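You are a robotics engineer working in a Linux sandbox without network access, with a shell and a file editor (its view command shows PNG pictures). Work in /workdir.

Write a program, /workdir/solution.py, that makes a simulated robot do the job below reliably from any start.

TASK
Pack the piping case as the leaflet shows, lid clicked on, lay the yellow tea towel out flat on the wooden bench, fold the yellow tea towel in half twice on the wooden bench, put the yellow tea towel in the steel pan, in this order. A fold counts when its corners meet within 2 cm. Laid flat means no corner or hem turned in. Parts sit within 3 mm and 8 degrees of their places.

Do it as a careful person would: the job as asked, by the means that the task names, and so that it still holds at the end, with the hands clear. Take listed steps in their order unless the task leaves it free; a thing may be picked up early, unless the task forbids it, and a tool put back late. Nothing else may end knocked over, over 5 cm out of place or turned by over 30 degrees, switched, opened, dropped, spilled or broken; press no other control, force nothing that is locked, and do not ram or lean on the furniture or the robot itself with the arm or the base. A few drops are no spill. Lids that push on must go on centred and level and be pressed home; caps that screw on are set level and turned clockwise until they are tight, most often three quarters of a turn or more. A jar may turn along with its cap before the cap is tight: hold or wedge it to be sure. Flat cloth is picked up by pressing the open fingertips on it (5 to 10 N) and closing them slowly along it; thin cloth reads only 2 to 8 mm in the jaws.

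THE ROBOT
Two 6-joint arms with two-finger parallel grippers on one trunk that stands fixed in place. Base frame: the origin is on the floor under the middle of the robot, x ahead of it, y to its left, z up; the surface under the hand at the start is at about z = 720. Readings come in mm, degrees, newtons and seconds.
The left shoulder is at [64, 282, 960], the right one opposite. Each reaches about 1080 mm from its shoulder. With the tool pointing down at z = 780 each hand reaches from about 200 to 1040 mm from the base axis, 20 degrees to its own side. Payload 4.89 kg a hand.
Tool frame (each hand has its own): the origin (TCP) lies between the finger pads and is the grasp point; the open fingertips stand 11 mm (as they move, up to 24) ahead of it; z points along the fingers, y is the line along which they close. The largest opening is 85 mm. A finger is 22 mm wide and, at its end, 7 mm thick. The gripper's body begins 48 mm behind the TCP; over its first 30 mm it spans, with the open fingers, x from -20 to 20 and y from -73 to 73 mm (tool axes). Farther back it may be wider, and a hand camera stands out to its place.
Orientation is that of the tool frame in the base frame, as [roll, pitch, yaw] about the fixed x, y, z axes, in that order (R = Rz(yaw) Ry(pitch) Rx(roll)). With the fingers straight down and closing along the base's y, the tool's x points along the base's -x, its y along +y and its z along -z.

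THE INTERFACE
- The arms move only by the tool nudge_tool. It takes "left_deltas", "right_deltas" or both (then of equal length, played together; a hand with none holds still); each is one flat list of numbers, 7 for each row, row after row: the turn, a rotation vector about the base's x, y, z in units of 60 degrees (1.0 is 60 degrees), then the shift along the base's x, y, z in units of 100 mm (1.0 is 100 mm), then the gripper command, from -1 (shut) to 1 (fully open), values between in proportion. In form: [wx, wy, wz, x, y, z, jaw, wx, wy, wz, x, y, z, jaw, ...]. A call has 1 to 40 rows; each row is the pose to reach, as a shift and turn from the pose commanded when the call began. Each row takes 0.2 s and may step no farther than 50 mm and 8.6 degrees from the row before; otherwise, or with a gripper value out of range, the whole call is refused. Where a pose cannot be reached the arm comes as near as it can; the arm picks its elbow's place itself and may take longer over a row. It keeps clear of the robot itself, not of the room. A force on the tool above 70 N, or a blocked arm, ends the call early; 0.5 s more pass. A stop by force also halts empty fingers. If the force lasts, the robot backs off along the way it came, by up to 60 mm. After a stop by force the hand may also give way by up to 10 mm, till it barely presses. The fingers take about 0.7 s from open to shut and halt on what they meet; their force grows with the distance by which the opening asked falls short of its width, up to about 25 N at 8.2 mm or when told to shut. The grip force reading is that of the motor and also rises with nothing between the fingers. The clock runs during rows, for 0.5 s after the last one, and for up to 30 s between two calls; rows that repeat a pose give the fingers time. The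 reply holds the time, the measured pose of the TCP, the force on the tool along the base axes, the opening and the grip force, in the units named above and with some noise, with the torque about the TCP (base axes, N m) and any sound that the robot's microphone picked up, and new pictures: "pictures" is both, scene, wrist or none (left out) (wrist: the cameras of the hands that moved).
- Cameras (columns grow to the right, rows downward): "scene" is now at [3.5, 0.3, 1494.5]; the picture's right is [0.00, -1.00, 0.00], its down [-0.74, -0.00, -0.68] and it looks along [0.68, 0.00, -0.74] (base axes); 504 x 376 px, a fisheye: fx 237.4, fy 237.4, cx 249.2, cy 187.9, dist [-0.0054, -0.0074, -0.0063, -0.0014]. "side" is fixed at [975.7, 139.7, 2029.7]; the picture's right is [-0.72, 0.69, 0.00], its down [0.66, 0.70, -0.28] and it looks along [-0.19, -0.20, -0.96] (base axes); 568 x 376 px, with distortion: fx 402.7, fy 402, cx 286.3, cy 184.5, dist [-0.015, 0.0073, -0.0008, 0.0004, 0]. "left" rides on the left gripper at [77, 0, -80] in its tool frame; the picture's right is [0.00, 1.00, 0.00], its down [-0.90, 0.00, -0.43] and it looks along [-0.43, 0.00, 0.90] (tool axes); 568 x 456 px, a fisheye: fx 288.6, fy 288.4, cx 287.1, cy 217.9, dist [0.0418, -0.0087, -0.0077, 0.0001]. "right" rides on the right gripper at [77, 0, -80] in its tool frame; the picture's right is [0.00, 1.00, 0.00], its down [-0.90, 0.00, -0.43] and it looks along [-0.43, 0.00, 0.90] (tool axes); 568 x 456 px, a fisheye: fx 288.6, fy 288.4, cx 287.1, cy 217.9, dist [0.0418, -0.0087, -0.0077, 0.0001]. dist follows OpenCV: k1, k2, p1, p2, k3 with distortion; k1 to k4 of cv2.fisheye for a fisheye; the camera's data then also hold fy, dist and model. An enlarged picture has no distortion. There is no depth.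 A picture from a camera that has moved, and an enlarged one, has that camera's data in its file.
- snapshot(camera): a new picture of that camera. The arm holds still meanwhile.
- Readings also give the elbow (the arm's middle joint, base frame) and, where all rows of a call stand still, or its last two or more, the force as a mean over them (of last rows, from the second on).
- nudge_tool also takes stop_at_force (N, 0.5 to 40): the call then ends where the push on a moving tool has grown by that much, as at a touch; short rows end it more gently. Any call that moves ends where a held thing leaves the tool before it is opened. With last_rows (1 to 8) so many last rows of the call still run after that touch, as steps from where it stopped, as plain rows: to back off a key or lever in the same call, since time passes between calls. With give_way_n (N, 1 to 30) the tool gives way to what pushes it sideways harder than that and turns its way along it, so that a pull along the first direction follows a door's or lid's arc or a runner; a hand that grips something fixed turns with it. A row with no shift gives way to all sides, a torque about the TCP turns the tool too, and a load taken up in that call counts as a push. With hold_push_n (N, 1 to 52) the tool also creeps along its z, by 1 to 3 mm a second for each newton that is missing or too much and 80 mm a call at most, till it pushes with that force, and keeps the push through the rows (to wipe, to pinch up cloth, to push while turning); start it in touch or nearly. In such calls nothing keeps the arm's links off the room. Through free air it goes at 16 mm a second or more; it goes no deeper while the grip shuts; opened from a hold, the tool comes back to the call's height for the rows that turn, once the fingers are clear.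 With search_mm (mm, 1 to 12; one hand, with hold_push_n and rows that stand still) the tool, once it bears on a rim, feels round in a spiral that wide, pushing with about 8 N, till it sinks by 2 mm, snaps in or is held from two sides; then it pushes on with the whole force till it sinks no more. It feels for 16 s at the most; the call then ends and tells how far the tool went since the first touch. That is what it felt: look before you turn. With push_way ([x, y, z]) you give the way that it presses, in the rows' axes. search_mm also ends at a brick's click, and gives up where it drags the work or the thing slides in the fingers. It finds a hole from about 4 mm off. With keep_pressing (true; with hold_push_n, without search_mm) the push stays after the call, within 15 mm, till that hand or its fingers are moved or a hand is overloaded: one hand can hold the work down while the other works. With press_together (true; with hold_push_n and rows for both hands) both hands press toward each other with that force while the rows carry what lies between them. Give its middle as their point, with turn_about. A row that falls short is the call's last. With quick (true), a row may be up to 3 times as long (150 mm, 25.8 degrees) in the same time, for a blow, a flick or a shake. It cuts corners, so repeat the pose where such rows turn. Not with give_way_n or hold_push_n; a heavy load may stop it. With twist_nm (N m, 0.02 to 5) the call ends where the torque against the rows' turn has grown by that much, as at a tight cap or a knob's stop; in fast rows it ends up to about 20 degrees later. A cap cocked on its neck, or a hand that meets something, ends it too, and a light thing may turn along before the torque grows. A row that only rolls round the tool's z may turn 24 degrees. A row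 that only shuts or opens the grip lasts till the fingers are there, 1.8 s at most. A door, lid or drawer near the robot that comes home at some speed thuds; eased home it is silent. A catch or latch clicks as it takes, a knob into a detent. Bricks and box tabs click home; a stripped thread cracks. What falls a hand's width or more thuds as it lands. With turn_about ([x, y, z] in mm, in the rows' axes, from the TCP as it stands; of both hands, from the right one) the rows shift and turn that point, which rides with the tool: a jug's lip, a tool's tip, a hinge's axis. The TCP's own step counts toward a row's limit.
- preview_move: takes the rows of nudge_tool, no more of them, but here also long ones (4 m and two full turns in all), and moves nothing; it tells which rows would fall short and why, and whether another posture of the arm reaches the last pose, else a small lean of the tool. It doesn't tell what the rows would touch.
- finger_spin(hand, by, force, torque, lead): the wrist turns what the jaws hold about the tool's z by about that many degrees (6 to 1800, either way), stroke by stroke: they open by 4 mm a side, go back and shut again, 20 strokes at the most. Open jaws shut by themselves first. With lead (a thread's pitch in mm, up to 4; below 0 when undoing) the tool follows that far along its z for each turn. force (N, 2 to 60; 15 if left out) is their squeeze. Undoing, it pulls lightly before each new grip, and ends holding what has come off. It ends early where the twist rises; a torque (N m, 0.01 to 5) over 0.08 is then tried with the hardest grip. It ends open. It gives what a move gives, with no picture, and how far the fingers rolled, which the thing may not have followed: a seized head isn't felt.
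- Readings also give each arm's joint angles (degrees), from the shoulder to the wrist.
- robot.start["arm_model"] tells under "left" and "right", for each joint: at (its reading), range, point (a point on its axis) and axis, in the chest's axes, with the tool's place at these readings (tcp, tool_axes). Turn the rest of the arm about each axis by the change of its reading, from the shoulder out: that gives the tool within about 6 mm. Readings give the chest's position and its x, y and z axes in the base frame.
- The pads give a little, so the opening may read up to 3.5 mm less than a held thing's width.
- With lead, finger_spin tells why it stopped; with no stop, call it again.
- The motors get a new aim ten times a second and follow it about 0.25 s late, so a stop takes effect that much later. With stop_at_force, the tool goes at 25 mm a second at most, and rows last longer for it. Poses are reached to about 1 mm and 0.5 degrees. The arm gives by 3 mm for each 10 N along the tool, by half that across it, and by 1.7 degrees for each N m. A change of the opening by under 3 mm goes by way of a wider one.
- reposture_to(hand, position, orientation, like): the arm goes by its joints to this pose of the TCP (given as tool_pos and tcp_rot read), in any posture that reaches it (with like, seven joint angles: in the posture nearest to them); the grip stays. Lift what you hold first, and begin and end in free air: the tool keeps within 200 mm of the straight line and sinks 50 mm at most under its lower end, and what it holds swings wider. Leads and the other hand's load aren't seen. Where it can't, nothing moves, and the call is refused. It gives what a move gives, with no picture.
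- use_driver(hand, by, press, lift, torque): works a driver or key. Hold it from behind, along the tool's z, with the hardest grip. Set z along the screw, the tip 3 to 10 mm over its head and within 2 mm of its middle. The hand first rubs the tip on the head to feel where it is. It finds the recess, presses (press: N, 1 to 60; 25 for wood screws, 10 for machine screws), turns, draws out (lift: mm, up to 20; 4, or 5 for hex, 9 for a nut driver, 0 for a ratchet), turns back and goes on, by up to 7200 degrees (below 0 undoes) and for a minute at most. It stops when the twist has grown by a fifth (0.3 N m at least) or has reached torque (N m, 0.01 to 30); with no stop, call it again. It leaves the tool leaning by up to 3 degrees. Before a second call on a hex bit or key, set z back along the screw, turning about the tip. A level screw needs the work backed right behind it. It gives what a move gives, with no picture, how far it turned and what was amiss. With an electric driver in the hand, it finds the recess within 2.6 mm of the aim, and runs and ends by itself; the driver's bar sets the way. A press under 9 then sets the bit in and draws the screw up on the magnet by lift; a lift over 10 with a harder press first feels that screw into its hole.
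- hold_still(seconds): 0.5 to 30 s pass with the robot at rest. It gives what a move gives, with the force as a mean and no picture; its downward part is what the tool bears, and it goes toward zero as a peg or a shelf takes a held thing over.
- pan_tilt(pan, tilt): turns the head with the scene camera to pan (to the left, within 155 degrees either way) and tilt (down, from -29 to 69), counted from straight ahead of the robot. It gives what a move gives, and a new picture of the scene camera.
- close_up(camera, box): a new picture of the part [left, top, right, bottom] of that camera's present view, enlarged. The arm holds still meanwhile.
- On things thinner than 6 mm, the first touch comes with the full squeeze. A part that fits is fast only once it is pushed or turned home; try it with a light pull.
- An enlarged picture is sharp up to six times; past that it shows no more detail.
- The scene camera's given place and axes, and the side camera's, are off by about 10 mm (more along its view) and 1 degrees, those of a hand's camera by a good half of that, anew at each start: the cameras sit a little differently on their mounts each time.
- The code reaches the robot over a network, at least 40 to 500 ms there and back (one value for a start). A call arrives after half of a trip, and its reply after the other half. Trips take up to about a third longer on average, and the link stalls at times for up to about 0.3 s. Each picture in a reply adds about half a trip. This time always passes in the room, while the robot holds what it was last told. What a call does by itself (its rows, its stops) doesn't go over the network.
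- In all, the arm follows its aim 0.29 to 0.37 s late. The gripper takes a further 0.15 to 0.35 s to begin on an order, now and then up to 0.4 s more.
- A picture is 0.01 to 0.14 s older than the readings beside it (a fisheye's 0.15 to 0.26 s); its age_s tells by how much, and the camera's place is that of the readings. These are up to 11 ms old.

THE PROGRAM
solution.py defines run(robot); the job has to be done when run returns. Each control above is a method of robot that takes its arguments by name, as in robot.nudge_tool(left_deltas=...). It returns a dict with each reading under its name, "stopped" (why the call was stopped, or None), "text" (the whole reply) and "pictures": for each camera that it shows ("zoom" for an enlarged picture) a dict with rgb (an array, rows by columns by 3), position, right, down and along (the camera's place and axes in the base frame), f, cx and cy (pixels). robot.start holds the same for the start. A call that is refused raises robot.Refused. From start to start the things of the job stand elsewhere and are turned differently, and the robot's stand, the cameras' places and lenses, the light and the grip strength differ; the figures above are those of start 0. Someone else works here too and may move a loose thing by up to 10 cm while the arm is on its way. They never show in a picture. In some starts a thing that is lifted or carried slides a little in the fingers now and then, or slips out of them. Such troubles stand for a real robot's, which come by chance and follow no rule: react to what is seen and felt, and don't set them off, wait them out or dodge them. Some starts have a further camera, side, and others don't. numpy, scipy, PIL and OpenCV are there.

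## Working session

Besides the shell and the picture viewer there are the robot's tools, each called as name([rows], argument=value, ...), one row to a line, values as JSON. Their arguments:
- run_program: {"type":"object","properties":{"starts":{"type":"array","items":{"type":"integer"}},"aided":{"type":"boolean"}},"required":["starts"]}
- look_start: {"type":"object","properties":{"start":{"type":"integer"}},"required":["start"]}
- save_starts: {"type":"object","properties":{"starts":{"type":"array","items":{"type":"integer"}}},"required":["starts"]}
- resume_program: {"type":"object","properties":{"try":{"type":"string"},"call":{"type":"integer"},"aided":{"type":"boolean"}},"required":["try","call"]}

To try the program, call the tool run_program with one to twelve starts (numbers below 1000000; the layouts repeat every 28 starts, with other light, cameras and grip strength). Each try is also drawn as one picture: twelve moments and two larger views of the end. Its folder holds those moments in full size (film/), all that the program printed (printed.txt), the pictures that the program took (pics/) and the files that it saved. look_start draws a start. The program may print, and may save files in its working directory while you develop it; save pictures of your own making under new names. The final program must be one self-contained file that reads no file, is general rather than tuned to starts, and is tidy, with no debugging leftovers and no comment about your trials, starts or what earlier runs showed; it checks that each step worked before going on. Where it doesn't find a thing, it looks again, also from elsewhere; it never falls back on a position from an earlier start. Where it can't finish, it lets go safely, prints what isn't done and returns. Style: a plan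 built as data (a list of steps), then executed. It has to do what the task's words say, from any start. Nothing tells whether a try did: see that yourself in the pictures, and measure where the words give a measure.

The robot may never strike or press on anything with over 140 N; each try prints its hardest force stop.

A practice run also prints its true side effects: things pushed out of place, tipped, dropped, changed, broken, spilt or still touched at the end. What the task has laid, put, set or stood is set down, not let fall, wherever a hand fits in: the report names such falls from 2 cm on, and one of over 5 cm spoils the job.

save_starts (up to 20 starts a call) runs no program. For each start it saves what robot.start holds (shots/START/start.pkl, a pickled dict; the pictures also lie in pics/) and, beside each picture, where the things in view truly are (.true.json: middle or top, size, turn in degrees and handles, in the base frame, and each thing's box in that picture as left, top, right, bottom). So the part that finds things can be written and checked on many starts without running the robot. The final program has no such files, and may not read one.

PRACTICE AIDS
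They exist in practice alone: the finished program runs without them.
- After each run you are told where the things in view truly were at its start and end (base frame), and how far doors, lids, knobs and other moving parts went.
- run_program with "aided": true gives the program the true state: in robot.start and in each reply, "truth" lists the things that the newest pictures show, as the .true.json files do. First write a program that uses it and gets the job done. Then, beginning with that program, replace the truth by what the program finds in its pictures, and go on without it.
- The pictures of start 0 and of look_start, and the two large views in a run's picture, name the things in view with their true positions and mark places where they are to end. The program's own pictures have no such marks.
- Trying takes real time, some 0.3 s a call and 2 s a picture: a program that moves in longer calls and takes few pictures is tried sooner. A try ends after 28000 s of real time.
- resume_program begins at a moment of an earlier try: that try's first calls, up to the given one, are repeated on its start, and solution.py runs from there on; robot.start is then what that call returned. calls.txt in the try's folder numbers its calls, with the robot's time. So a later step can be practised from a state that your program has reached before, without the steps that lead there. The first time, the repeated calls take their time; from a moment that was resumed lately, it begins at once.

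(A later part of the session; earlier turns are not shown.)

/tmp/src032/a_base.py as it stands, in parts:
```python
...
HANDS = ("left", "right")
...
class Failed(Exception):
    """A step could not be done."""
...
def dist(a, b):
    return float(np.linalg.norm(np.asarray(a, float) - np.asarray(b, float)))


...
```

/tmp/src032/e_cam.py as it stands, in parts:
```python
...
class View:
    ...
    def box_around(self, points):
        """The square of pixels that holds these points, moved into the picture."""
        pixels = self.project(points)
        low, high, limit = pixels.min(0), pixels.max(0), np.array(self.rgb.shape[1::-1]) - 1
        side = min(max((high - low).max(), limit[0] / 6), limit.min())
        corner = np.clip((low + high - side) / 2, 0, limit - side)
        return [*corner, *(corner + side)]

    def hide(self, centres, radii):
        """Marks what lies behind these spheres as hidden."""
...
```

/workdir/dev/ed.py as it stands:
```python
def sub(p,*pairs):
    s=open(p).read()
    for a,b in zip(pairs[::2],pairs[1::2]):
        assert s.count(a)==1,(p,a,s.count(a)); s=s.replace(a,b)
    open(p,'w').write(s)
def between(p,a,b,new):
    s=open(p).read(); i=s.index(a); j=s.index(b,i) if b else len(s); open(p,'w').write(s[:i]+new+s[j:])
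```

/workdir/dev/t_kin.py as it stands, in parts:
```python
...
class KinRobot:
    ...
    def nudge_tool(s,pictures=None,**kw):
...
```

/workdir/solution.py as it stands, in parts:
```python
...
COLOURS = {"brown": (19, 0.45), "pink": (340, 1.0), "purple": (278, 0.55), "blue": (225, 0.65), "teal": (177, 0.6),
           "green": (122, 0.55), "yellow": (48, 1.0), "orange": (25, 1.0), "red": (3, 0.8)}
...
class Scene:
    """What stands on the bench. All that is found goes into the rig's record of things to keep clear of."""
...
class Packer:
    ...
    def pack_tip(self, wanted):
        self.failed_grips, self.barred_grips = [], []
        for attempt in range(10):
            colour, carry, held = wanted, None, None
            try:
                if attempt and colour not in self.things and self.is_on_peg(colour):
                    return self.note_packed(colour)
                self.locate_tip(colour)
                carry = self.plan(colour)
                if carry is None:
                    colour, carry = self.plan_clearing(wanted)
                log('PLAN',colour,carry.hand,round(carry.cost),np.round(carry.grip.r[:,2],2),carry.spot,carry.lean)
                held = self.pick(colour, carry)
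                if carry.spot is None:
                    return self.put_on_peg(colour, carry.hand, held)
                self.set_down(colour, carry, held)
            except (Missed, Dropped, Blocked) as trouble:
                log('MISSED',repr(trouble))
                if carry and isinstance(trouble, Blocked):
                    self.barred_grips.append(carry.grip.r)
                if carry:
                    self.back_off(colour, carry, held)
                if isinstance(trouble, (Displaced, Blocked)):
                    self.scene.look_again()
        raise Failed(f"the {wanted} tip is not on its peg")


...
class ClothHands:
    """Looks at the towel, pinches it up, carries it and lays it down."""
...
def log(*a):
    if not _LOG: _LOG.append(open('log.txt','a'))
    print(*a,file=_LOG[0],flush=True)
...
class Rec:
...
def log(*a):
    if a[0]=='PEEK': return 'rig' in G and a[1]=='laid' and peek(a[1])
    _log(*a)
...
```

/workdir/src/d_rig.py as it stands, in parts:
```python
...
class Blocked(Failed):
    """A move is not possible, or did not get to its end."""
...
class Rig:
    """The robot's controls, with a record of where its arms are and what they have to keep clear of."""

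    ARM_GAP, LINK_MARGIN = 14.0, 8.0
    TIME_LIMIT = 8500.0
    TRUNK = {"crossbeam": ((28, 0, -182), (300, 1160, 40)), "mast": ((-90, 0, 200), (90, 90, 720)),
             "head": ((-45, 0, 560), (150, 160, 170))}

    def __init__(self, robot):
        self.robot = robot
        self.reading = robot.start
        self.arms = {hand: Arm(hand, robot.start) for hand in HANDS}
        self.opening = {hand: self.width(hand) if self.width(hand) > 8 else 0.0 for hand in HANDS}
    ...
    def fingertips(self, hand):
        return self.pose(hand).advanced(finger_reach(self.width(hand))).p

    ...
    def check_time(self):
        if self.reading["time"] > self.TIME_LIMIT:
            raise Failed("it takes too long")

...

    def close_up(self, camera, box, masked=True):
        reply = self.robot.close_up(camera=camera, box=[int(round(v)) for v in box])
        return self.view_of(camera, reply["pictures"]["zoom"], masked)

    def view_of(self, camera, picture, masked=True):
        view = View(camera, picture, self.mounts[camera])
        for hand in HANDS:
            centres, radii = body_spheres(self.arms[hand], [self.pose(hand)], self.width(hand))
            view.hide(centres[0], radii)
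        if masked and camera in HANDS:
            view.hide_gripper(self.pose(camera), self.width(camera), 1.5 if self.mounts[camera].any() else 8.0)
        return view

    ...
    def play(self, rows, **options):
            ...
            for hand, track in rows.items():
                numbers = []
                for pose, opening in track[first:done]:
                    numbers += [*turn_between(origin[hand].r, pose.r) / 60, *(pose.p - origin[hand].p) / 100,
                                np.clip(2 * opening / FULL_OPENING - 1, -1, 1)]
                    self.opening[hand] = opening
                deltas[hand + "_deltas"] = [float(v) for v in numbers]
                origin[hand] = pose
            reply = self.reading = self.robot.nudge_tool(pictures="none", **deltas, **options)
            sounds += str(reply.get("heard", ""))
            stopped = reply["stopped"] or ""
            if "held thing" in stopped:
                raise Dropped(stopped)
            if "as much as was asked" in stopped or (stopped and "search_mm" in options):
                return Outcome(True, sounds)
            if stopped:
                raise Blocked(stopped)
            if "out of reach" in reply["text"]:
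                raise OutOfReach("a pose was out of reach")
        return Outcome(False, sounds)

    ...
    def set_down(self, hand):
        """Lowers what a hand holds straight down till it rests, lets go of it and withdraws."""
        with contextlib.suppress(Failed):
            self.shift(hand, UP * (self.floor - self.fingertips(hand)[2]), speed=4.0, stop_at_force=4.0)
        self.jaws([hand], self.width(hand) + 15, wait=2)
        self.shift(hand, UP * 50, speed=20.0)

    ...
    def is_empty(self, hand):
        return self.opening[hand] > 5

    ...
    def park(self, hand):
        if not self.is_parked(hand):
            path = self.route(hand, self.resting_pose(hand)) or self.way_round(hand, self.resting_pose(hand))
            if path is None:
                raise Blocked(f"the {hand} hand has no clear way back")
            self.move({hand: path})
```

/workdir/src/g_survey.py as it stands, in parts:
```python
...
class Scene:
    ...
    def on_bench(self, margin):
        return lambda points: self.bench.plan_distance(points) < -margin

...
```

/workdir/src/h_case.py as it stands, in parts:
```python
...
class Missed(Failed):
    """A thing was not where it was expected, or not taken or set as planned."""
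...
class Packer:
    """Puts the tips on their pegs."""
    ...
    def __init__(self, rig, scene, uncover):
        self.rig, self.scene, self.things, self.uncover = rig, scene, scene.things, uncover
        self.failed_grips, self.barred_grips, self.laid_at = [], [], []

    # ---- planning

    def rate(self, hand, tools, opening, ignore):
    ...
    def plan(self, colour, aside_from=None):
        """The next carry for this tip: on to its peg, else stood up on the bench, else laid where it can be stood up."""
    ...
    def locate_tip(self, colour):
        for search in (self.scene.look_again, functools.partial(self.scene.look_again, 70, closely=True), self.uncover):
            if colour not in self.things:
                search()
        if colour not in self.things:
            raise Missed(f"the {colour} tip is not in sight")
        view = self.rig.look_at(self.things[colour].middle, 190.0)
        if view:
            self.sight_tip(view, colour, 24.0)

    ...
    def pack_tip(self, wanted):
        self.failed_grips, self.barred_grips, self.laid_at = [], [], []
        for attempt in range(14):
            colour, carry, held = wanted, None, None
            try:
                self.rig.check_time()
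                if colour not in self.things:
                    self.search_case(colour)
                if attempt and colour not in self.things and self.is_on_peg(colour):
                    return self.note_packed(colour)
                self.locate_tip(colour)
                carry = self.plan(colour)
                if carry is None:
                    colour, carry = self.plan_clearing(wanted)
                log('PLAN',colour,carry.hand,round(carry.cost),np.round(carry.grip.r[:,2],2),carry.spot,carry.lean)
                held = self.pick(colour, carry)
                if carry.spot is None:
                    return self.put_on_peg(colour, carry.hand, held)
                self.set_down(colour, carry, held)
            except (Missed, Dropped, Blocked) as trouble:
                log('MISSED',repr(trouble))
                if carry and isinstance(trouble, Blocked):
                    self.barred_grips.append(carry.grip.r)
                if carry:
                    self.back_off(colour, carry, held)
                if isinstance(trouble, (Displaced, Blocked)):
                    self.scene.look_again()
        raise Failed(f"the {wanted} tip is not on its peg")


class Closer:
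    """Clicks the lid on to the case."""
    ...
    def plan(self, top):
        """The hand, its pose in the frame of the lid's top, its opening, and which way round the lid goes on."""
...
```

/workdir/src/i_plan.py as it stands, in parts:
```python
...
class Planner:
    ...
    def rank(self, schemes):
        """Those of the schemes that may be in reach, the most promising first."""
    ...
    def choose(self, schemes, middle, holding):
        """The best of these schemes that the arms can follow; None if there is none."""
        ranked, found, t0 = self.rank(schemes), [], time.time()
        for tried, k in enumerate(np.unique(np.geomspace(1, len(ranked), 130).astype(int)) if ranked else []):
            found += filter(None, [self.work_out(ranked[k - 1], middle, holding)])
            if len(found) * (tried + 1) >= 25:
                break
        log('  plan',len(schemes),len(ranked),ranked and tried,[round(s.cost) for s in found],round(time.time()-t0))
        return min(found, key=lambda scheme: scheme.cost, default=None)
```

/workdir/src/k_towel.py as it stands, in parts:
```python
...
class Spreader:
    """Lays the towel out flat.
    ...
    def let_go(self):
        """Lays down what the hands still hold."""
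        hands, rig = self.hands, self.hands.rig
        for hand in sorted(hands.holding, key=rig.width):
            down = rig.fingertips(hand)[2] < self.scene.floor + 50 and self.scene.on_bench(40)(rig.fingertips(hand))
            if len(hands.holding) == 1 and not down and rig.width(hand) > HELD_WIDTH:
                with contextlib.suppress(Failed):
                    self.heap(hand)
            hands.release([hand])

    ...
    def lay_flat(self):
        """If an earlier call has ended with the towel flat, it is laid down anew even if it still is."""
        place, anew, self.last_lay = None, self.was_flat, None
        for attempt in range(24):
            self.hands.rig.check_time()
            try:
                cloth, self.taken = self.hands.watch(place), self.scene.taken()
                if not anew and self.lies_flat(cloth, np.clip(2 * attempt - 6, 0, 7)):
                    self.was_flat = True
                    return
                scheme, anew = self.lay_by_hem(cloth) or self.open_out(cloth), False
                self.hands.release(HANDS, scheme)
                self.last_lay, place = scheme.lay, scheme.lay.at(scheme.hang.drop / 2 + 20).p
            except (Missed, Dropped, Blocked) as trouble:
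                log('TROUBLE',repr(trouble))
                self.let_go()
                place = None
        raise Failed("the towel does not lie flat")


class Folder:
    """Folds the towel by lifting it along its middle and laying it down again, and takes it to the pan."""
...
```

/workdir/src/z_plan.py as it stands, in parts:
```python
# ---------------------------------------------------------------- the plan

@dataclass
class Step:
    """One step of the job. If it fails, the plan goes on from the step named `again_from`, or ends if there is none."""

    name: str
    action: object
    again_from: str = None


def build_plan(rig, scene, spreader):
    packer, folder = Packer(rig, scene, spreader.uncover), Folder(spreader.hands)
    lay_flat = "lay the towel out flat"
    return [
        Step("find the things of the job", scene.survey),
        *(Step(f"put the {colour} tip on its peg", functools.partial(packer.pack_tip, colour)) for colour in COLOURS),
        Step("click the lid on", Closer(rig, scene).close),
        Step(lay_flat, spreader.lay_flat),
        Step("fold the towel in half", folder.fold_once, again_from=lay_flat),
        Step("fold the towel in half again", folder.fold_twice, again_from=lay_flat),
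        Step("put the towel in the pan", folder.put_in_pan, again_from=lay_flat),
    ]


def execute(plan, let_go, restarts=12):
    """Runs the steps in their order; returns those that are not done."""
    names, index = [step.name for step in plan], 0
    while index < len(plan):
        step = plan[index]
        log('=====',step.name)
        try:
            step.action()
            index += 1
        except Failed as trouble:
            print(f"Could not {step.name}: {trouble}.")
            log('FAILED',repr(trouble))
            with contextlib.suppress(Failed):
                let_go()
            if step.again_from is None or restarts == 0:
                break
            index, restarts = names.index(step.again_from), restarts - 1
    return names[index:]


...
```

View /workdir/view/a.png

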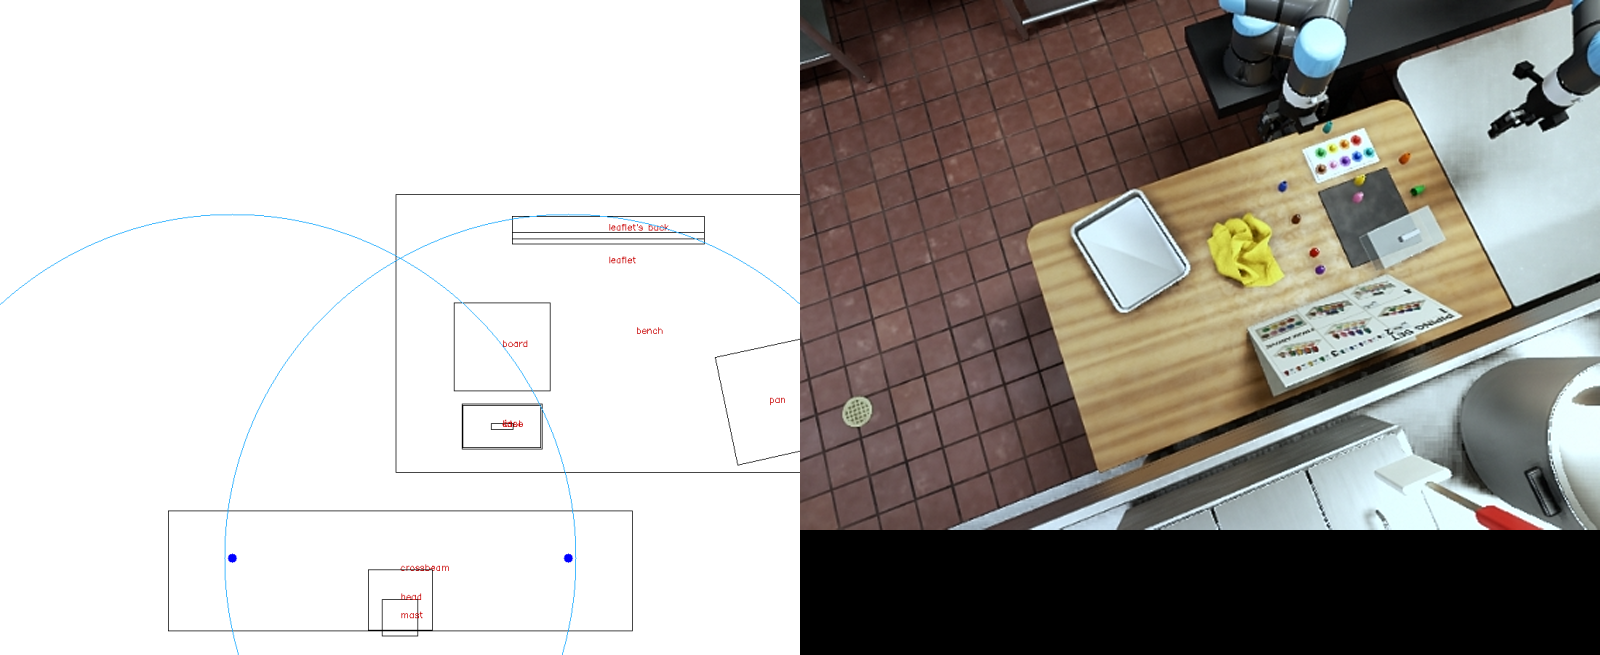

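```bash
cd /workdir; cat > /tmp/e3.py <<'E'
exec(open('/workdir/dev/ed.py').read())
sub('src/k_towel.py','''            down = rig.fingertips(hand)[2] < self.scene.floor + 50 and self.scene.on_bench(40)(rig.fingertips(hand))
''','''            tips = rig.fingertips(hand)
            down = dist(tips, hands.pinched[hand]) < 30 or tips[2] < self.scene.floor + 50 and self.scene.on_bench(40)(tips)
''')
sub('src/d_rig.py','''            reply = self.reading = self.robot.nudge_tool(pictures="none", **deltas, **options)
''','''            try:
                reply = self.reading = self.robot.nudge_tool(pictures="none", **deltas, **options)
            except self.robot.Refused as refusal:
                raise Blocked(f"a move was refused ({refusal})") from refusal
''')
sub('src/i_plan.py','ranked, found, t0 = self.rank(schemes), [], time.time()','ranked, found = self.rank(schemes), []',',round(time.time()-t0))',')')
E
python /tmp/e3.py; cat dev/build.py dev/lint.py; cat src/a_base.py src/e_cam.py
```

```text
import sys,glob
fs=sys.argv[1:]
src=sorted(glob.glob('/workdir/src/*.py'))
if fs and fs[0]=='-b': src=src[:2]; fs=fs[1:]
txt='\n\n'.join(open(f).read().rstrip('\n')+'\n' for f in src+['/workdir/exp/'+f+'.py' for f in fs])
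open('/workdir/solution.py','w').write(txt); compile(txt,'solution.py','exec'); print(len(txt.splitlines()),'lines')
"""undefined / unused globals and unused methods in solution.py"""
import ast,builtins,dis,re,sys
src=open('/workdir/solution.py').read(); code=compile(src,'s','exec'); g={'__name__':'s'}; exec(code,g)
def walk(c):
    yield c
    for k in c.co_consts:
        if hasattr(k,'co_code'): yield from walk(k)
for c in walk(code):
    for i in dis.get_instructions(c):
        if i.opname=='LOAD_GLOBAL' and i.argval not in g and not hasattr(builtins,i.argval): print('undefined',i.argval,c.co_name)
T=ast.parse(src)
for n in ast.walk(T):
    names=[n.name] if isinstance(n,(ast.FunctionDef,ast.ClassDef)) else [t.id for t in ast.walk(n) if isinstance(t,ast.Name) and isinstance(t.ctx,ast.Store) and t.id.isupper()] if isinstance(n,ast.Assign) else []
    for x in names:
        if len(re.findall(r'\b'+x+r'\b',src))<2 and not x.startswith('__'): print('unused',x)
import contextlib
import copy
import functools
import itertools
import math
import time
from dataclasses import dataclass, field, replace

import cv2
import numpy as np
from scipy import ndimage
from scipy.optimize import least_squares, linear_sum_assignment
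from scipy.spatial.distance import cdist
from scipy.spatial.transform import Rotation

HANDS = ("left", "right")
UP = np.array([0.0, 0.0, 1.0])
FULL_OPENING = 85.0


class Failed(Exception):
    """A step could not be done."""


# ---------------------------------------------------------------- geometry

def unit(v):
    v = np.asarray(v, float)
    return v / max(np.linalg.norm(v), 1e-9)


def dist(a, b):
    return float(np.linalg.norm(np.asarray(a, float) - np.asarray(b, float)))


def wrap(angle, period=360.0):
    return (angle + period / 2) % period - period / 2


def ramp(x, zero, one):
    return np.clip((x - zero) / (one - zero), 0, 1)


def heading(angle):
    return np.array([math.cos(math.radians(angle)), math.sin(math.radians(angle)), 0.0])


def bearing(v):
    return math.degrees(math.atan2(v[1], v[0]))


def at_height(xy, z):
    return np.array([xy[0], xy[1], z], float)


def turn(axis, angle):
    return rotation(unit(axis) * angle)


def turn_between(r0, r1):
    """Rotation vector in degrees, in base axes, that takes r0 to r1."""
    return Rotation.from_matrix(r1 @ r0.T).as_rotvec(degrees=True)


def rotation(vector):
    return Rotation.from_rotvec(vector, degrees=True).as_matrix()


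def tilt_of(axis):
    return math.degrees(math.acos(np.clip(axis[2], -1, 1)))


def pointing_down(yaw, lean=0.0):
    """Tool axes with the camera looking along `yaw`; a positive lean swings the fingers that way."""
    return turn(UP, yaw) @ turn([0, 1, 0], -lean) @ np.diag([-1.0, 1.0, -1.0])


def finger_reach(opening):
    """How far the fingertips stand ahead of the TCP."""
    return 24.0 - 13.2 * (max(opening - 12.0, 0.0) / 73.0) ** 2.2


@dataclass
class Pose:
    p: np.ndarray
    r: np.ndarray

    def shifted(self, by):
        return Pose(self.p + np.asarray(by, float), self.r)

    def advanced(self, by):
        return Pose(self.p + self.r[:, 2] * by, self.r)

    def toward(self, other, share):
        return Pose(self.p + (other.p - self.p) * share, rotation(turn_between(self.r, other.r) * share) @ self.r)

    def carrying(self, inner):
        """The pose that `inner`, given in this frame, has in the base frame."""
        return Pose(self.to_base(inner.p), self.r @ inner.r)

    def inverse(self):
        return Pose(-self.p @ self.r, self.r.T)

    def to_base(self, points):
        return np.asarray(points, float) @ self.r.T + self.p

    def to_local(self, points):
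        return (np.asarray(points, float) - self.p) @ self.r


def level_frame(point, yaw):
    return Pose(np.array(point, float), np.column_stack([heading(yaw), heading(yaw + 90), UP]))


def stacked(poses):
    return np.array([q.p for q in poses]), np.array([q.r for q in poses])


def line(start, goal, step=15.0):
    """Closely spaced poses after start, up to goal."""
    count = int(max(dist(start.p, goal.p) / step, np.linalg.norm(turn_between(start.r, goal.r)) / 5)) + 1
    return [start.toward(goal, (k + 1) / count) for k in range(count)]


def other(hand):
    return HANDS[1 - HANDS.index(hand)]


def circle(radius, z=0.0, count=24):
    return np.array([at_height(heading(360 * k / count) * radius, z) for k in range(count)])
# ---------------------------------------------------------------- pictures

@dataclass
class Sheet:
    """A level grid of pixels: columns along the frame's x, rows along its y."""

    frame: Pose
    size: tuple
    scale: float

    @staticmethod
    def around(centre, size, scale, yaw=0.0):
        return Sheet(Pose(np.array(centre, float), turn(UP, yaw)), size, scale)

    @property
    def shape(self):
        return int(self.size[1] / self.scale), int(self.size[0] / self.scale)

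    def to_base(self, pixels):
        flat = (np.asarray(pixels, float) - (np.array(self.shape[::-1]) - 1) / 2) * self.scale
        return self.frame.p + flat @ self.frame.r[:, :2].T

    def to_pixels(self, points):
        flat = (np.asarray(points, float)[..., :2] - self.frame.p[:2]) @ self.frame.r[:2, :2]
        return flat / self.scale + (np.array(self.shape[::-1]) - 1) / 2

    def points(self):
        return self.to_base(np.dstack(np.meshgrid(np.arange(self.shape[1]), np.arange(self.shape[0]))))


class View:
    """A picture and its camera. `mount` is the camera's measured offset from where it is said to be."""

    def __init__(self, camera, picture, mount):
        self.camera = camera
        self.rgb = np.ascontiguousarray(picture["rgb"])
        axes = np.column_stack([picture["right"], picture["down"], picture["along"]])
        self.given = Pose(np.array(picture["position"], float), Rotation.from_matrix(axes).as_matrix())
        self.focal = np.array([picture["f"], picture.get("fy", picture["f"])], float)
        self.centre = np.array([picture["cx"], picture["cy"]], float)
        self.fisheye = np.array(picture["dist"], float) if picture.get("model") == "fisheye" else None
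        self.remount(mount)
        self.hidden = np.zeros(self.rgb.shape[:2], np.uint8)
        if self.fisheye is not None:
            rows, columns = np.indices(self.hidden.shape)
            self.hidden[np.hypot(columns - self.centre[0], rows - self.centre[1]) > 1.04 * self.focal[0]] = 1
        self.hue, self.saturation, value = cv2.split(cv2.cvtColor(self.rgb.astype(np.float32) / 255, cv2.COLOR_RGB2HSV))
        timber = (abs(self.hue - 31) < 9) & (abs(self.saturation - 0.48) < 0.2) & (value > 0.4)
        plenty = timber.mean() > 0.03
        self.brightness = value / (np.median(value[timber]) if plenty else 0.78)
        self.wood_saturation = np.percentile(self.saturation[timber], 80) if plenty else 0.6

    def remount(self, mount):
        self.pose = self.given.carrying(Pose(mount[:3], rotation(mount[3:])))

    def _bent(self, angle):
        return angle * np.polyval([*self.fisheye[::-1], 1.0], angle ** 2)

    def project(self, points):
        local = self.pose.to_local(points)
        if self.fisheye is None:
            return local[..., :2] / np.maximum(local[..., 2:], 1e-3) * self.focal + self.centre
        aside = np.maximum(np.linalg.norm(local[..., :2], axis=-1, keepdims=True), 1e-9)
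        angle = np.arctan2(aside, local[..., 2:])
        return local[..., :2] / aside * np.where(angle < 1.3, self._bent(angle), 2 * angle) * self.focal + self.centre

    def rays(self, pixels):
        flat = (np.asarray(pixels, float) - self.centre) / self.focal
        if self.fisheye is None:
            local = np.concatenate([flat, np.ones_like(flat[..., :1])], -1)
        else:
            aside = np.maximum(np.linalg.norm(flat, axis=-1, keepdims=True), 1e-9)
            angles = np.linspace(0, 1.3, 400)
            angle = np.interp(aside, self._bent(angles), angles)
            local = np.concatenate([flat / aside * np.sin(angle), np.cos(angle)], -1)
        return (local / np.linalg.norm(local, axis=-1, keepdims=True)) @ self.pose.r.T

    def on_level(self, pixels, z):
        rays = self.rays(pixels)
        return self.pose.p + rays * (z - self.pose.p[2]) / np.minimum(rays[..., 2:], -1e-3)

    def cast(self, points, z):
        """Where the camera sees these points against the level z."""
        away = np.asarray(points, float) - self.pose.p
        return self.pose.p + away * (z - self.pose.p[2]) / np.minimum(away[..., 2:], -1e-3)

    def sample(self, image, pixels, nearest=False, outside=0):
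        """The image's values at any array of pixel places."""
        pixels = np.asarray(pixels, np.float32)
        grid = pixels if pixels.ndim == 3 else pixels.reshape(-1, 1, 2)
        values = cv2.remap(image, grid, None, cv2.INTER_NEAREST if nearest else cv2.INTER_LINEAR,
                           borderMode=cv2.BORDER_CONSTANT, borderValue=outside)
        return values.reshape(pixels.shape[:-1] + image.shape[2:])

    def sees(self, points):
        return self.sample(self.hidden, self.project(points), nearest=True, outside=1) == 0

    def flatten(self, sheet, image=None):
        """The picture as it would lie on the sheet, and where on the sheet it sees anything."""
        pixels = self.project(sheet.points())
        seen = self.sample(self.hidden, pixels, nearest=True, outside=1) == 0
        return self.sample(self.rgb if image is None else image, pixels), seen

    def box_around(self, points):
        """The square of pixels that holds these points, moved into the picture."""
        pixels = self.project(points)
        low, high, limit = pixels.min(0), pixels.max(0), np.array(self.rgb.shape[1::-1]) - 1
        side = min(max((high - low).max(), limit[0] / 6), limit.min())
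        corner = np.clip((low + high - side) / 2, 0, limit - side)
        return [*corner, *(corner + side)]

    def hide(self, centres, radii):
        """Marks what lies behind these spheres as hidden."""
        ring = np.stack([np.cos(np.arange(12) * np.pi / 6), np.sin(np.arange(12) * np.pi / 6)], 1)
        for centre, radius in zip(centres, radii):
            away = centre - self.pose.p
            if np.linalg.norm(away) > max(1.5 * radius, 135) and unit(away) @ self.pose.r[:, 2] > 0.3:
                across = unit(np.cross(away, self.pose.r[:, 0]))
                self._hide_hull(centre + ring @ np.array([across, unit(np.cross(away, across))]) * (1.15 * radius + 4))

    def without(self, solids):
        """The same view with these convex solids, given by their corners, marked as hidden too."""
        view = copy.copy(self)
        view.hidden = self.hidden.copy()
        for corners in solids:
            corners = corners[corners[:, 2] < self.pose.p[2] - 10]
            if len(corners) > 2:
                rim = Rim(self, corners, 8.0)
                cv2.fillPoly(view.hidden, [np.clip(self.project(rim.points), -3000, 3000).astype(np.int32)], 1)
        return view

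    def hide_gripper(self, tool, opening, slack):
        """Marks what lies behind the camera's own gripper as hidden."""
        end, half = finger_reach(opening), opening / 2
        for side in (-1, 1):
            stations = [(12 + slack, half - slack, half + 8 + slack, end + slack),
                        (12 + slack, half - slack, half + 17 + slack, end - 36),
                        (20 + slack, 0.6 * half - slack, 38 + 0.9 * half, end - 62), (23, 0, 64 + 0.4 * half, -75)]
            for pair in zip(stations, stations[1:]):
                self._hide_hull(tool.to_base([(x * s, y * side, z) for x, inner, outer, z in pair
                                              for s in (-1, 1) for y in (inner, outer)]))
        self._hide_hull(tool.to_base([(x, y, z) for x in (-22, 22) for y in (-34, 34) for z in (-48, -75)]))

    def _hide_hull(self, points):
        pixels = np.clip(self.project(points), -3000, 3000).astype(np.int32)
        cv2.fillConvexPoly(self.hidden, cv2.convexHull(pixels), 1)


def camera_pose(target, distance, yaw, slant=0.0, aim=14.0):
    """The tool pose from which its camera sees `target` that far away, `slant` degrees off straight down
    toward `yaw`, and `aim` degrees above the picture's middle, well clear of the fingers."""
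    axes = pointing_down(yaw, slant + aim - 25.5)
    sight = heading(yaw) * math.sin(math.radians(slant)) - UP * math.cos(math.radians(slant))
    return Pose(np.asarray(target, float) - sight * distance - axes @ [77.0, 0.0, -80.0], axes)
```

```bash
cd /workdir; cat src/f_fit.py src/f_outline.py
```

```text
# ---------------------------------------------------------------- finding shapes in pictures

def wood(view):
    return ramp(abs(view.hue - 31), 14, 10) * ramp(abs(view.saturation - 0.52), 0.34, 0.26) * ramp(view.brightness, 0.3, 0.45)


def pale(view):
    return ramp(view.saturation, 0.26, 0.18) * ramp(view.brightness, 0.5, 0.65)


def white(view):
    return ramp(view.saturation, 0.13, 0.07) * ramp(view.brightness, 0.5, 0.65)


def dark_grey(view):
    return ramp(view.saturation, 0.36, 0.26) * ramp(view.brightness, 0.75, 0.6)


def colourless(view):
    return ramp(view.saturation, 0.28, 0.18)


def paper(view):
    return ramp(view.wood_saturation - view.saturation, 0.2, 0.3) * ramp(view.brightness, 0.3, 0.45)


def merged(views, sheet, measure):
    """A measure of the pictures on the sheet, as their mean by how steeply each looks; and where any of them sees."""
    points, total, weights = sheet.points(), np.zeros(sheet.shape), np.full(sheet.shape, 1e-9)
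    for view in views:
        values, seen = view.flatten(sheet, measure(view).astype(np.float32))
        away = view.pose.p - points
        weight = seen * away[..., 2] ** 2 / np.sum(away ** 2, -1) ** 2 * 1e5
        total, weights = total + values * weight, weights + weight
    return (total / weights).astype(np.float32), weights > 1e-6


def patch(length, width, at=(0.0, 0.0)):
    return lambda x, y: (abs(x - at[0]) <= length / 2) & (abs(y - at[1]) <= width / 2)


def border(length, width, thickness):
    return lambda x, y: patch(length + 2 * thickness, width + 2 * thickness)(x, y) & ~patch(length, width)(x, y)


def match_stencil(views, area, measure, layers, radius, yaws, allowed=None):
    """Where on the area a shape fits best, as (x, y, yaw) and a score that is 1 for a perfect fit.

    Each layer holds a height, the part of the shape in which the measure is high, and the part in which it is low.
    """
    maps = []
    for z, _, _ in layers:
        values, seen = merged(views, Sheet(Pose(at_height(area.frame.p, z), area.frame.r), area.size, area.scale), measure)
        maps.append(((values - 0.5) * seen).astype(np.float32))
    steps = np.arange(-int(radius / area.scale), int(radius / area.scale) + 1) * area.scale
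    offsets = np.dstack(np.meshgrid(steps, steps)) @ area.frame.r[:2, :2].T
    possible = True if allowed is None else allowed(area.points())
    best = (-np.inf, None)
    for yaw in yaws:
        x, y = np.moveaxis(offsets @ turn(UP, yaw)[:2, :2], -1, 0)
        score = 0.0
        for image, (_, high, low) in zip(maps, layers):
            high, low = high(x, y), low(x, y)
            kernel = (high / high.sum() - low / low.sum()).astype(np.float32)
            score = score + cv2.filter2D(image, -1, kernel, borderType=cv2.BORDER_CONSTANT) / len(layers)
        row, column = np.unravel_index(np.argmax(np.where(possible, score, -1)), area.shape)
        if score[row, column] > best[0]:
            best = (float(score[row, column]), np.array([*area.to_base([column, row])[:2], yaw]))
    return best[1], best[0]


class Rim:
    """Evenly spaced points on the outline that a convex solid has in a view, cast on the solid's middle level."""

    def __init__(self, view, corners, spacing):
        self.view, self.z = view, float(corners[:, 2].mean())
        self.height = view.pose.p[2] - self.z
        cast = view.cast(corners, self.z)
        hull = cv2.convexHull(cast[:, :2].astype(np.float32), returnPoints=False)[:, 0]
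        sides = cast[np.roll(hull, -1)] - cast[hull]
        lengths = np.maximum(np.linalg.norm(sides, axis=1), 1e-9)
        marks = np.concatenate([[0], np.cumsum(lengths)])
        count = int(np.clip(marks[-1] / spacing, 8, 600))
        side, self.share = np.divmod(np.interp((np.arange(count) + 0.5) / count * marks[-1], marks, range(len(marks))), 1)
        side = side.astype(int)
        self.first, self.second = hull[side], np.roll(hull, -1)[side]
        self.normals = np.cross(sides[side] / lengths[side, None], UP)
        self.points = self.placed(corners)

    def placed(self, corners):
        cast = self.view.cast(corners, self.z)
        return cast[self.first] + (cast[self.second] - cast[self.first]) * self.share[:, None]

    def find_edges(self, reach, image):
        """Looks across the outline for the sharpest step in colour, or the sharpest fall of a measure."""
        view = self.view
        grain = dist(view.pose.p, self.points.mean(0)) / view.focal[0]
        reach, step = max(reach, 2 * grain), max(grain / 2, reach / 25)
        offsets = np.arange(-int(reach / step) - 3, int(reach / step) + 4) * step
        pixels = view.project(self.points[:, None] + self.normals[:, None] * offsets[:, None])
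        change = 3.8 * ndimage.gaussian_filter1d(view.sample(image, pixels), 1.5, axis=1, order=1, mode="nearest")
        change = np.linalg.norm(change, axis=2) if image.ndim == 3 else -0.4 * change
        peak = np.argmax((change * (1 - 0.4 * (offsets / reach) ** 2))[:, 2:-2], 1) + 2
        before, at, after = (change[np.arange(len(peak)), peak + k] for k in (-1, 0, 1))
        shift = np.clip(0.5 * (after - before) / np.maximum(2 * at - before - after, 1e-6), -1, 1)
        self.pixels = view.project(self.points + self.normals * (offsets[peak] + shift * step)[:, None])
        self.seen = ~view.sample(view.hidden, pixels, nearest=True, outside=1).any(1)
        self.weights = self.seen * ramp(at, 0.03, 0.12)
        self.noise = 0.3 * grain + 0.05

    def misses(self, corners):
        apart = np.sum((self.view.on_level(self.pixels, self.z) - self.placed(corners)) * self.normals, 1)
        return apart * self.height / (self.view.pose.p[2] - self.z)


@dataclass
class Fit:
    values: np.ndarray
    agreement: float
    coverage: float


def plain_colours(view):
    return view.rgb / 255


def fit_outline(views, solids, guess, spread, reaches, spacing, image=plain_colours, tolerance=1.0):
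    """Moves a model till its outline lies on the pictures' edges.

    `solids` makes the model's convex parts from its values, which start at `guess` and are known to about `spread`.
    The result tells the share of the visible outline that has an edge within `tolerance`, and the share in view.
    """
    values, images = np.array(guess, float), [image(view).astype(np.float32) for view in views]
    if not views:
        return Fit(values, 0.0, 0.0)
    for reach in reaches:
        rims = [(k, Rim(view, corners, spacing), picture)
                for k, corners in enumerate(solids(values)) for view, picture in zip(views, images)]
        for _, rim, picture in rims:
            rim.find_edges(reach, picture)

        def residuals(trial):
            parts, found = solids(trial), []
            for k, rim, _ in rims:
                miss, soft = rim.misses(parts[k]), max(reach / 4, 2 * rim.noise)
                found.append(np.sign(miss) * np.sqrt(rim.weights * np.log1p((miss / soft) ** 2)) * soft / rim.noise)
            return np.concatenate(found + [3 * (trial - guess) / spread])

        values = least_squares(residuals, values, x_scale=spread, max_nfev=8, xtol=1e-4).x
    parts = solids(values)
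    close = np.concatenate([(abs(rim.misses(parts[k])) < tolerance + rim.noise) * rim.weights for k, rim, _ in rims])
    seen = np.concatenate([rim.seen for _, rim, _ in rims])
    return Fit(values, float(close.sum() / max(seen.sum(), 1)), float(seen.mean()))
# ---------------------------------------------------------------- the outline of cloth

def yellow_cloth(view):
    red, green, blue = cv2.split(view.rgb.astype(np.float32))
    return ramp((2 * green - red - blue) / (green + 25), 0.16, 0.32) * ramp(abs(view.hue - 52), 26, 20)


def shading(view):
    return np.log(view.rgb.mean(2).astype(np.float32) + 10)


def creases(view):
    return np.hypot(*np.gradient(cv2.GaussianBlur(shading(view), (0, 0), 1.0)))


def largest_part(mask):
    count, labels, stats, _ = cv2.connectedComponentsWithStats(mask.astype(np.uint8))
    return labels == 1 + np.argmax(stats[1:, cv2.CC_STAT_AREA]) if count > 1 else np.zeros(mask.shape, bool)


def fitted_line(points):
    """A point on the line that fits these points best, and its direction from the first toward the last."""
    vx, vy, x, y = cv2.fitLine(points[:, :2].astype(np.float32), cv2.DIST_HUBER, 1.0, 0.01, 0.001)[:, 0]
    way = np.array([vx, vy, 0.0])
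    return np.array([x, y, points[0, 2]]), way * (1 if way @ (points[-1] - points[0]) >= 0 else -1)


def crossing(first, second):
    (a, u), (b, v) = first, second
    return a + u * np.cross(b - a, v)[2] / (np.cross(u, v)[2] or 1e-9)


class Region:
    """A part of the bench's level: each pixel of the sheet holds its signed distance from the part's outline."""

    def __init__(self, sheet, mask):
        mask = mask.astype(np.uint8)
        self.sheet = sheet
        self.gaps = (cv2.distanceTransform(1 - mask, cv2.DIST_L2, 5) - cv2.distanceTransform(mask, cv2.DIST_L2, 5)) * sheet.scale

    def plan_distance(self, points):
        pixels = self.sheet.to_pixels(points)
        inside = np.clip(np.round(pixels), 0, np.array(self.gaps.shape[::-1]) - 1).astype(int)
        return self.gaps[inside[..., 1], inside[..., 0]] + np.linalg.norm(pixels - inside, axis=-1) * self.sheet.scale


@dataclass
class Corner:
    """A point that sticks out of an outline toward `yaw`; its flaw is under 1 for a smooth right angle with straight sides."""

    point: np.ndarray
    yaw: float
    flaw: float


class Cloth(Region):
    """Cloth on the bench. Its outline runs counterclockwise in even steps; it is `sure` where it is seen from both sides."""

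    STEP = 2.0

    def __init__(self, sheet, mask, seen, views):
        super().__init__(sheet, mask)
        self.views = views
        contour = max(cv2.findContours(mask.astype(np.uint8), cv2.RETR_EXTERNAL, cv2.CHAIN_APPROX_NONE)[0], key=len)[:, 0]
        points = ndimage.gaussian_filter1d(sheet.to_base(contour), 1.0, axis=0, mode="wrap")
        points = points[::1 if np.cross(points, np.roll(points, -1, 0))[:, 2].sum() > 0 else -1]
        marks = np.cumsum(np.linalg.norm(points - np.roll(points, 1, 0), axis=1))
        points = np.column_stack([np.interp(np.arange(0, marks[-1], self.STEP), marks, axis, period=marks[-1]) for axis in points.T])
        outward = np.cross(np.roll(points, -2, 0) - np.roll(points, 2, 0), UP)
        self.outline = points + outward / np.maximum(np.linalg.norm(outward, axis=1, keepdims=True), 1e-9) * sheet.scale / 2
        self.sure = Region(sheet, ~np.pad(seen[1:-1, 1:-1], 1)).plan_distance(self.outline) > 3 * sheet.scale
        self.area = mask.sum() * sheet.scale ** 2
        self.middle = sheet.to_base(np.argwhere(mask).mean(0)[::-1])

    @staticmethod
    def find(views, sheet):
        values, seen = merged(views, sheet, yellow_cloth)
        mask = ndimage.binary_fill_holes(cv2.morphologyEx((values > 0.5).astype(np.uint8), cv2.MORPH_CLOSE, np.ones((3, 3))))
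        mask = largest_part(cv2.morphologyEx(mask.astype(np.uint8), cv2.MORPH_OPEN, np.ones((3, 3))))
        return Cloth(sheet, mask, seen, views) if mask.sum() * sheet.scale ** 2 > 2000 else None

    def distance(self, points):
        aside, above = self.plan_distance(points), points[..., 2] - self.sheet.frame.p[2]
        return np.maximum(np.maximum(aside, 0.9 * aside + 0.4 * (above - 10)), above - 70)

    def corners(self):
        back, ahead = self.outline - np.roll(self.outline, 14, 0), np.roll(self.outline, -14, 0) - self.outline
        turning = np.degrees(np.arctan2(np.cross(back, ahead)[:, 2], np.sum(back * ahead, 1)))
        found = []
        for k in np.flatnonzero((turning > 40) & (turning == ndimage.maximum_filter1d(turning, 29, mode="wrap"))):
            near = (k + np.arange(-25, 26)) % len(self.outline)
            sides = self.outline[near[:22]], self.outline[near[-22:]]
            lines = [fitted_line(side) for side in sides]
            angle = wrap(bearing(lines[1][1]) - bearing(lines[0][1]))
            bent = max(np.abs(np.cross(way, side - point)[:, 2]).max() for side, (point, way) in zip(sides, lines))
            blunt = np.linalg.norm(self.outline[near] - crossing(*lines), axis=1).min()
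            flaw, yaw = np.linalg.norm([(angle - 90) / 18, bent / 4.5, blunt / 9]), bearing(lines[0][1] - lines[1][1])
            point = crossing(*lines) if flaw < 1.2 else self.outline[k]
            if self.sure[near[15:-15]].all():
                found.append(Corner(point, yaw, math.hypot(flaw, max(self.roughness(point - heading(yaw) * 45) - 1, 0))))
        return found

    def bluntness(self, corner, yaw):
        """How much cloth there is just behind the tip of a corner that points toward `yaw`: 1 for a sharp right angle."""
        sheet = Sheet.around(corner, (100, 100), 0.7, yaw)
        depths = np.sort(sheet.points()[largest_part(merged(self.views, sheet, yellow_cloth)[0] > 0.5)] @ -heading(yaw))
        return np.sum(depths < depths[12] + 12) * sheet.scale ** 2 / 209 if len(depths) > 12 else np.inf

    def roughness(self, point, radius=36.0):
        """How creased the cloth is round a point: about 1 where it lies smooth."""
        sheet = Sheet.around(point, (2 * radius,) * 2, 2.0)
        values, seen = merged(self.views, sheet, creases)
        inside = seen & (self.plan_distance(sheet.points()) < -6) & (np.linalg.norm(sheet.points() - point, axis=-1) < radius)
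        return values[inside].mean() / 0.0055 if inside.any() else 4.0

    def edge_on_top(self, corner):
        """How plainly one of a corner's edges runs on over other cloth, as that of an upper layer does."""
        strengths = [0.0]
        for view, side, skew in itertools.product(self.views[-1:], (-135, 135), np.arange(-6, 6.1, 1.5)):
            frame = level_frame(corner.point, corner.yaw + side + skew)
            points = frame.to_base(np.dstack([*np.meshgrid(np.arange(-9, 9.1, 0.5), np.arange(30, 230, 1.0))[::-1], np.zeros((200, 37))]))
            rows = np.flatnonzero(((self.plan_distance(points) < -3) & view.sees(points)).all(1))[:45]
            if len(rows) > 20:
                profile = np.median(np.diff(view.sample(shading(view), view.project(points[rows])), axis=1), 0)
                strengths.append(np.abs(ndimage.gaussian_filter1d(profile, 1.0) - ndimage.gaussian_filter1d(profile, 5.0))[5:-5].max())
        return max(strengths)

    def quadrangle(self):
        """The corners, counterclockwise, of the four straight sides that fit the outline best."""
        corners = np.array([at_height(xy, self.middle[2]) for xy in cv2.boxPoints(cv2.minAreaRect(self.outline[:, :2].astype(np.float32)))])
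        corners = corners[np.argsort([bearing(corner - corners.mean(0)) for corner in corners])]
        lines = []
        for a, b in zip(corners, np.roll(corners, -1, 0)):
            along, inward = level_frame(a, bearing(b - a)).to_local(self.outline)[:, :2].T
            side = (abs(along / dist(a, b) - 0.5) < 0.42) & (inward < 35)
            lines.append(fitted_line(self.outline[side][np.argsort(along[side])]) if side.sum() > 5 else (a, unit(b - a)))
        return np.array([crossing(lines[k - 1], lines[k]) for k in range(4)])

    def shift_to(self, newer, around, radius):
        """How far the outline round a point has moved in a newer sight of it; None if it is no longer like itself."""
        points = newer.outline[newer.sure & (np.linalg.norm(newer.outline - around, axis=1) < radius)][::2]
        if len(points) < 12:
            return None
        shifts = np.dstack([*np.meshgrid(*[np.arange(-36.0, 37.0, 2.0)] * 2), np.zeros((37, 37))]).reshape(-1, 3)
        misses = np.minimum(np.abs(self.plan_distance(points - shifts[:, None])), 12)
        best = np.argmin(misses.mean(1) + 0.04 * np.linalg.norm(shifts, axis=1))
        log('  shift',shifts[best],round(misses[best].mean(),1),round(np.mean(misses[best] < 7),2),len(points))
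        return shifts[best] if np.mean(misses[best] < 7) > 0.4 else None
```

```bash
cd /workdir; cat > /tmp/e4.py <<'E'
exec(open('/workdir/dev/ed.py').read())
sub('src/a_base.py','import contextlib\n','''"""Packs the piping case, lays the tea towel out flat, folds it in half twice and puts it in the pan.

Lengths are in mm, angles in degrees, forces in N, and all is in the robot's base frame unless it is said otherwise.
The steps of the job are listed in `build_plan`, at the end of the file.
"""

import contextlib
''','import time\n','','import dataclass, field, replace','import dataclass, replace',
'''    """A step could not be done."""
''','''    """A step could not be done."""


class Hopeless(Failed):
    """Trying again would not help."""
''')
between('src/e_cam.py','    def box_around(','    def hide(','')
between('src/d_rig.py','    def close_up(','    def view_of(','')
sub('src/d_rig.py','TIME_LIMIT = 8500.0','TIME_LIMIT = 7500.0','raise Failed("it takes too long")','raise Hopeless("it takes too long")')
sub('src/h_case.py','for attempt in range(14):','for attempt in range(10):',
'''        self.failed_grips, self.barred_grips, self.laid_at = [], [], []

''','''        self.failed_grips, self.barred_grips, self.laid_at = [], [], []
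        self.searches_left = 4

''','''        if colour not in self.things:
            raise Missed(f"the {colour} tip is not in sight")
''','''        if colour not in self.things:
            self.searches_left -= 1
            raise (Missed if self.searches_left else Hopeless)(f"the {colour} tip is not in sight")
''')
open('/workdir/src/z_plan.py','w').write('''# ---------------------------------------------------------------- the plan

@dataclass
class Step:
    """One step of the job; its action raises Failed unless it has seen that it has worked.
    The plan then goes on from the step named `again_from`, or else from this one."""

    name: str
    action: object
    again_from: str = None


def build_plan(rig, scene, spreader):
    packer, folder = Packer(rig, scene, spreader.uncover), Folder(spreader.hands)
    lay_flat = "lay the towel out flat"
    return [
        Step("find the things of the job", scene.survey),
        *(Step(f"put the {colour} tip on its peg", functools.partial(packer.pack_tip, colour)) for colour in COLOURS),
        Step("click the lid on", Closer(rig, scene).close),
        Step(lay_flat, spreader.lay_flat),
        Step("fold the towel in half", folder.fold_once, again_from=lay_flat),
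        Step("fold the towel in half again", folder.fold_twice, again_from=lay_flat),
        Step("put the towel in the pan", folder.put_in_pan, again_from=lay_flat),
    ]


def free_hands(rig, spreader):
    """Sets down whatever the hands hold."""
    with contextlib.suppress(Failed):
        spreader.let_go()
    for hand in HANDS:
        with contextlib.suppress(Failed):
            if not rig.is_empty(hand):
                rig.set_down(hand)
    spreader.hands.holding.clear()


def execute(plan, rig, spreader, restarts=14):
    """Runs the steps in their order; returns the names of those that are not done."""
    names, index = [step.name for step in plan], 0
    while index < len(plan):
        step = plan[index]
        log('=====',step.name)
        try:
            rig.check_time()
            step.action()
            index += 1
        except Failed as trouble:
            print(f"Could not {step.name}: {trouble}.")
            log('FAILED',repr(trouble))
            free_hands(rig, spreader)
            if isinstance(trouble, Hopeless) or restarts == 0:
                break
            index, restarts = names.index(step.again_from or step.name), restarts - 1
    return names[index:]


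def run(robot):
    rig = Rig(robot)
    scene = Scene(rig)
    spreader = Spreader(ClothHands(rig, scene))
    left_undone = execute(build_plan(rig, scene, spreader), rig, spreader)
    for hand in HANDS * 2:
        with contextlib.suppress(Failed):
            rig.park(hand)
    print("Not done: " + "; ".join(left_undone) + "." if left_undone else "The job is done.")
''')
sub('src/z_plan.py','''            rig.check_time()
            step.action()''','''            step.action()''')
open('/workdir/exp/cap.py','w').write('''import time
CAP=5900
class TimeUp(BaseException): pass
_run=run
def run(robot):
    import traceback
    robot=Rec(robot); ol=Rig.look
    def look(self,camera):
        if time.time()-robot.t0>CAP: raise TimeUp()
        return ol(self,camera)
    def check_time(self):
        if time.time()-robot.t0>CAP-600: raise Hopeless("it takes too long")
    Rig.look=look; Rig.check_time=check_time
    try: _run(robot)
    except TimeUp: log('TIMEUP'); print('TIMEUP')
    except Exception: log(traceback.format_exc()); print('CRASH')
''')
open('/workdir/dev/build.py','w').write('''import sys,glob,re
fs=sys.argv[1:]
src=sorted(glob.glob('/workdir/src/*.py'))
txt='\\n\\n'.join(open(f).read().rstrip('\\n')+'\\n' for f in src+['/workdir/exp/'+f+'.py' for f in fs])
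if not fs:
    txt=re.sub(r'(?m)^ *log\\(.*\\n','',txt)
open('/workdir/solution.py','w').write(txt); compile(txt,'solution.py','exec'); print(len(txt.splitlines()),'lines')
''')
E
python /tmp/e4.py; sed -i '1s/^/import time\n/' dev/lib.py; grep -n "field(\|close_up\|time\.\|\.force(" src/*.py; python dev/build.py; python dev/lint.py; grep -n -B3 -A3 "log(" src/k_towel.py | grep -A3 -B3 "TROUBLE"; grep -n "as trouble\|as error" solution.py; python -m pyflakes solution.py 2>&1 | head
```

```text
249-                self.look_under()
250-                break
251-            except (Missed, Dropped) as trouble:
252:                log('TROUBLE',repr(trouble))
253-            finally:
254-                self.let_go()
255-        self.hands.lumps.clear()
--
269-                self.hands.release(HANDS, scheme)
270-                self.last_lay, place = scheme.lay, scheme.lay.at(scheme.hang.drop / 2 + 20).p
271-            except (Missed, Dropped, Blocked) as trouble:
272:                log('TROUBLE',repr(trouble))
273-                self.let_go()
274-                place = None
275-        raise Failed("the towel does not lie flat")
1901:            except (Missed, Dropped, Blocked) as trouble:
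2063:            except (Missed, Dropped, Blocked) as error:
2926:            except (Missed, Dropped) as trouble:
2945:            except (Missed, Dropped, Blocked) as trouble:
3119:        except Failed as trouble:
python3.13: No module named pyflakesTraceback (most recent call last):
  File "/workdir/dev/build.py", line 7, in <module>
    open('/workdir/solution.py','w').write(txt); compile(txt,'solution.py','exec'); print(len(txt.splitlines()),'lines')
                                                 ~~~~~~~^^^^^^^^^^^^^^^^^^^^^^^^^^
  File "solution.py", line 2927
    finally:
    ^^^^^^^
IndentationError: expected an indented block after 'except' statement on line 2926
Traceback (most recent call last):
  File "/workdir/dev/lint.py", line 3, in <module>
    src=open('/workdir/solution.py').read(); code=compile(src,'s','exec'); g={'__name__':'s'}; exec(code,g)
                                                  ~~~~~~~^^^^^^^^^^^^^^^^
  File "s", line 2927
    finally:
    ^^^^^^^
IndentationError: expected an indented block after 'except' statement on line 2926
```

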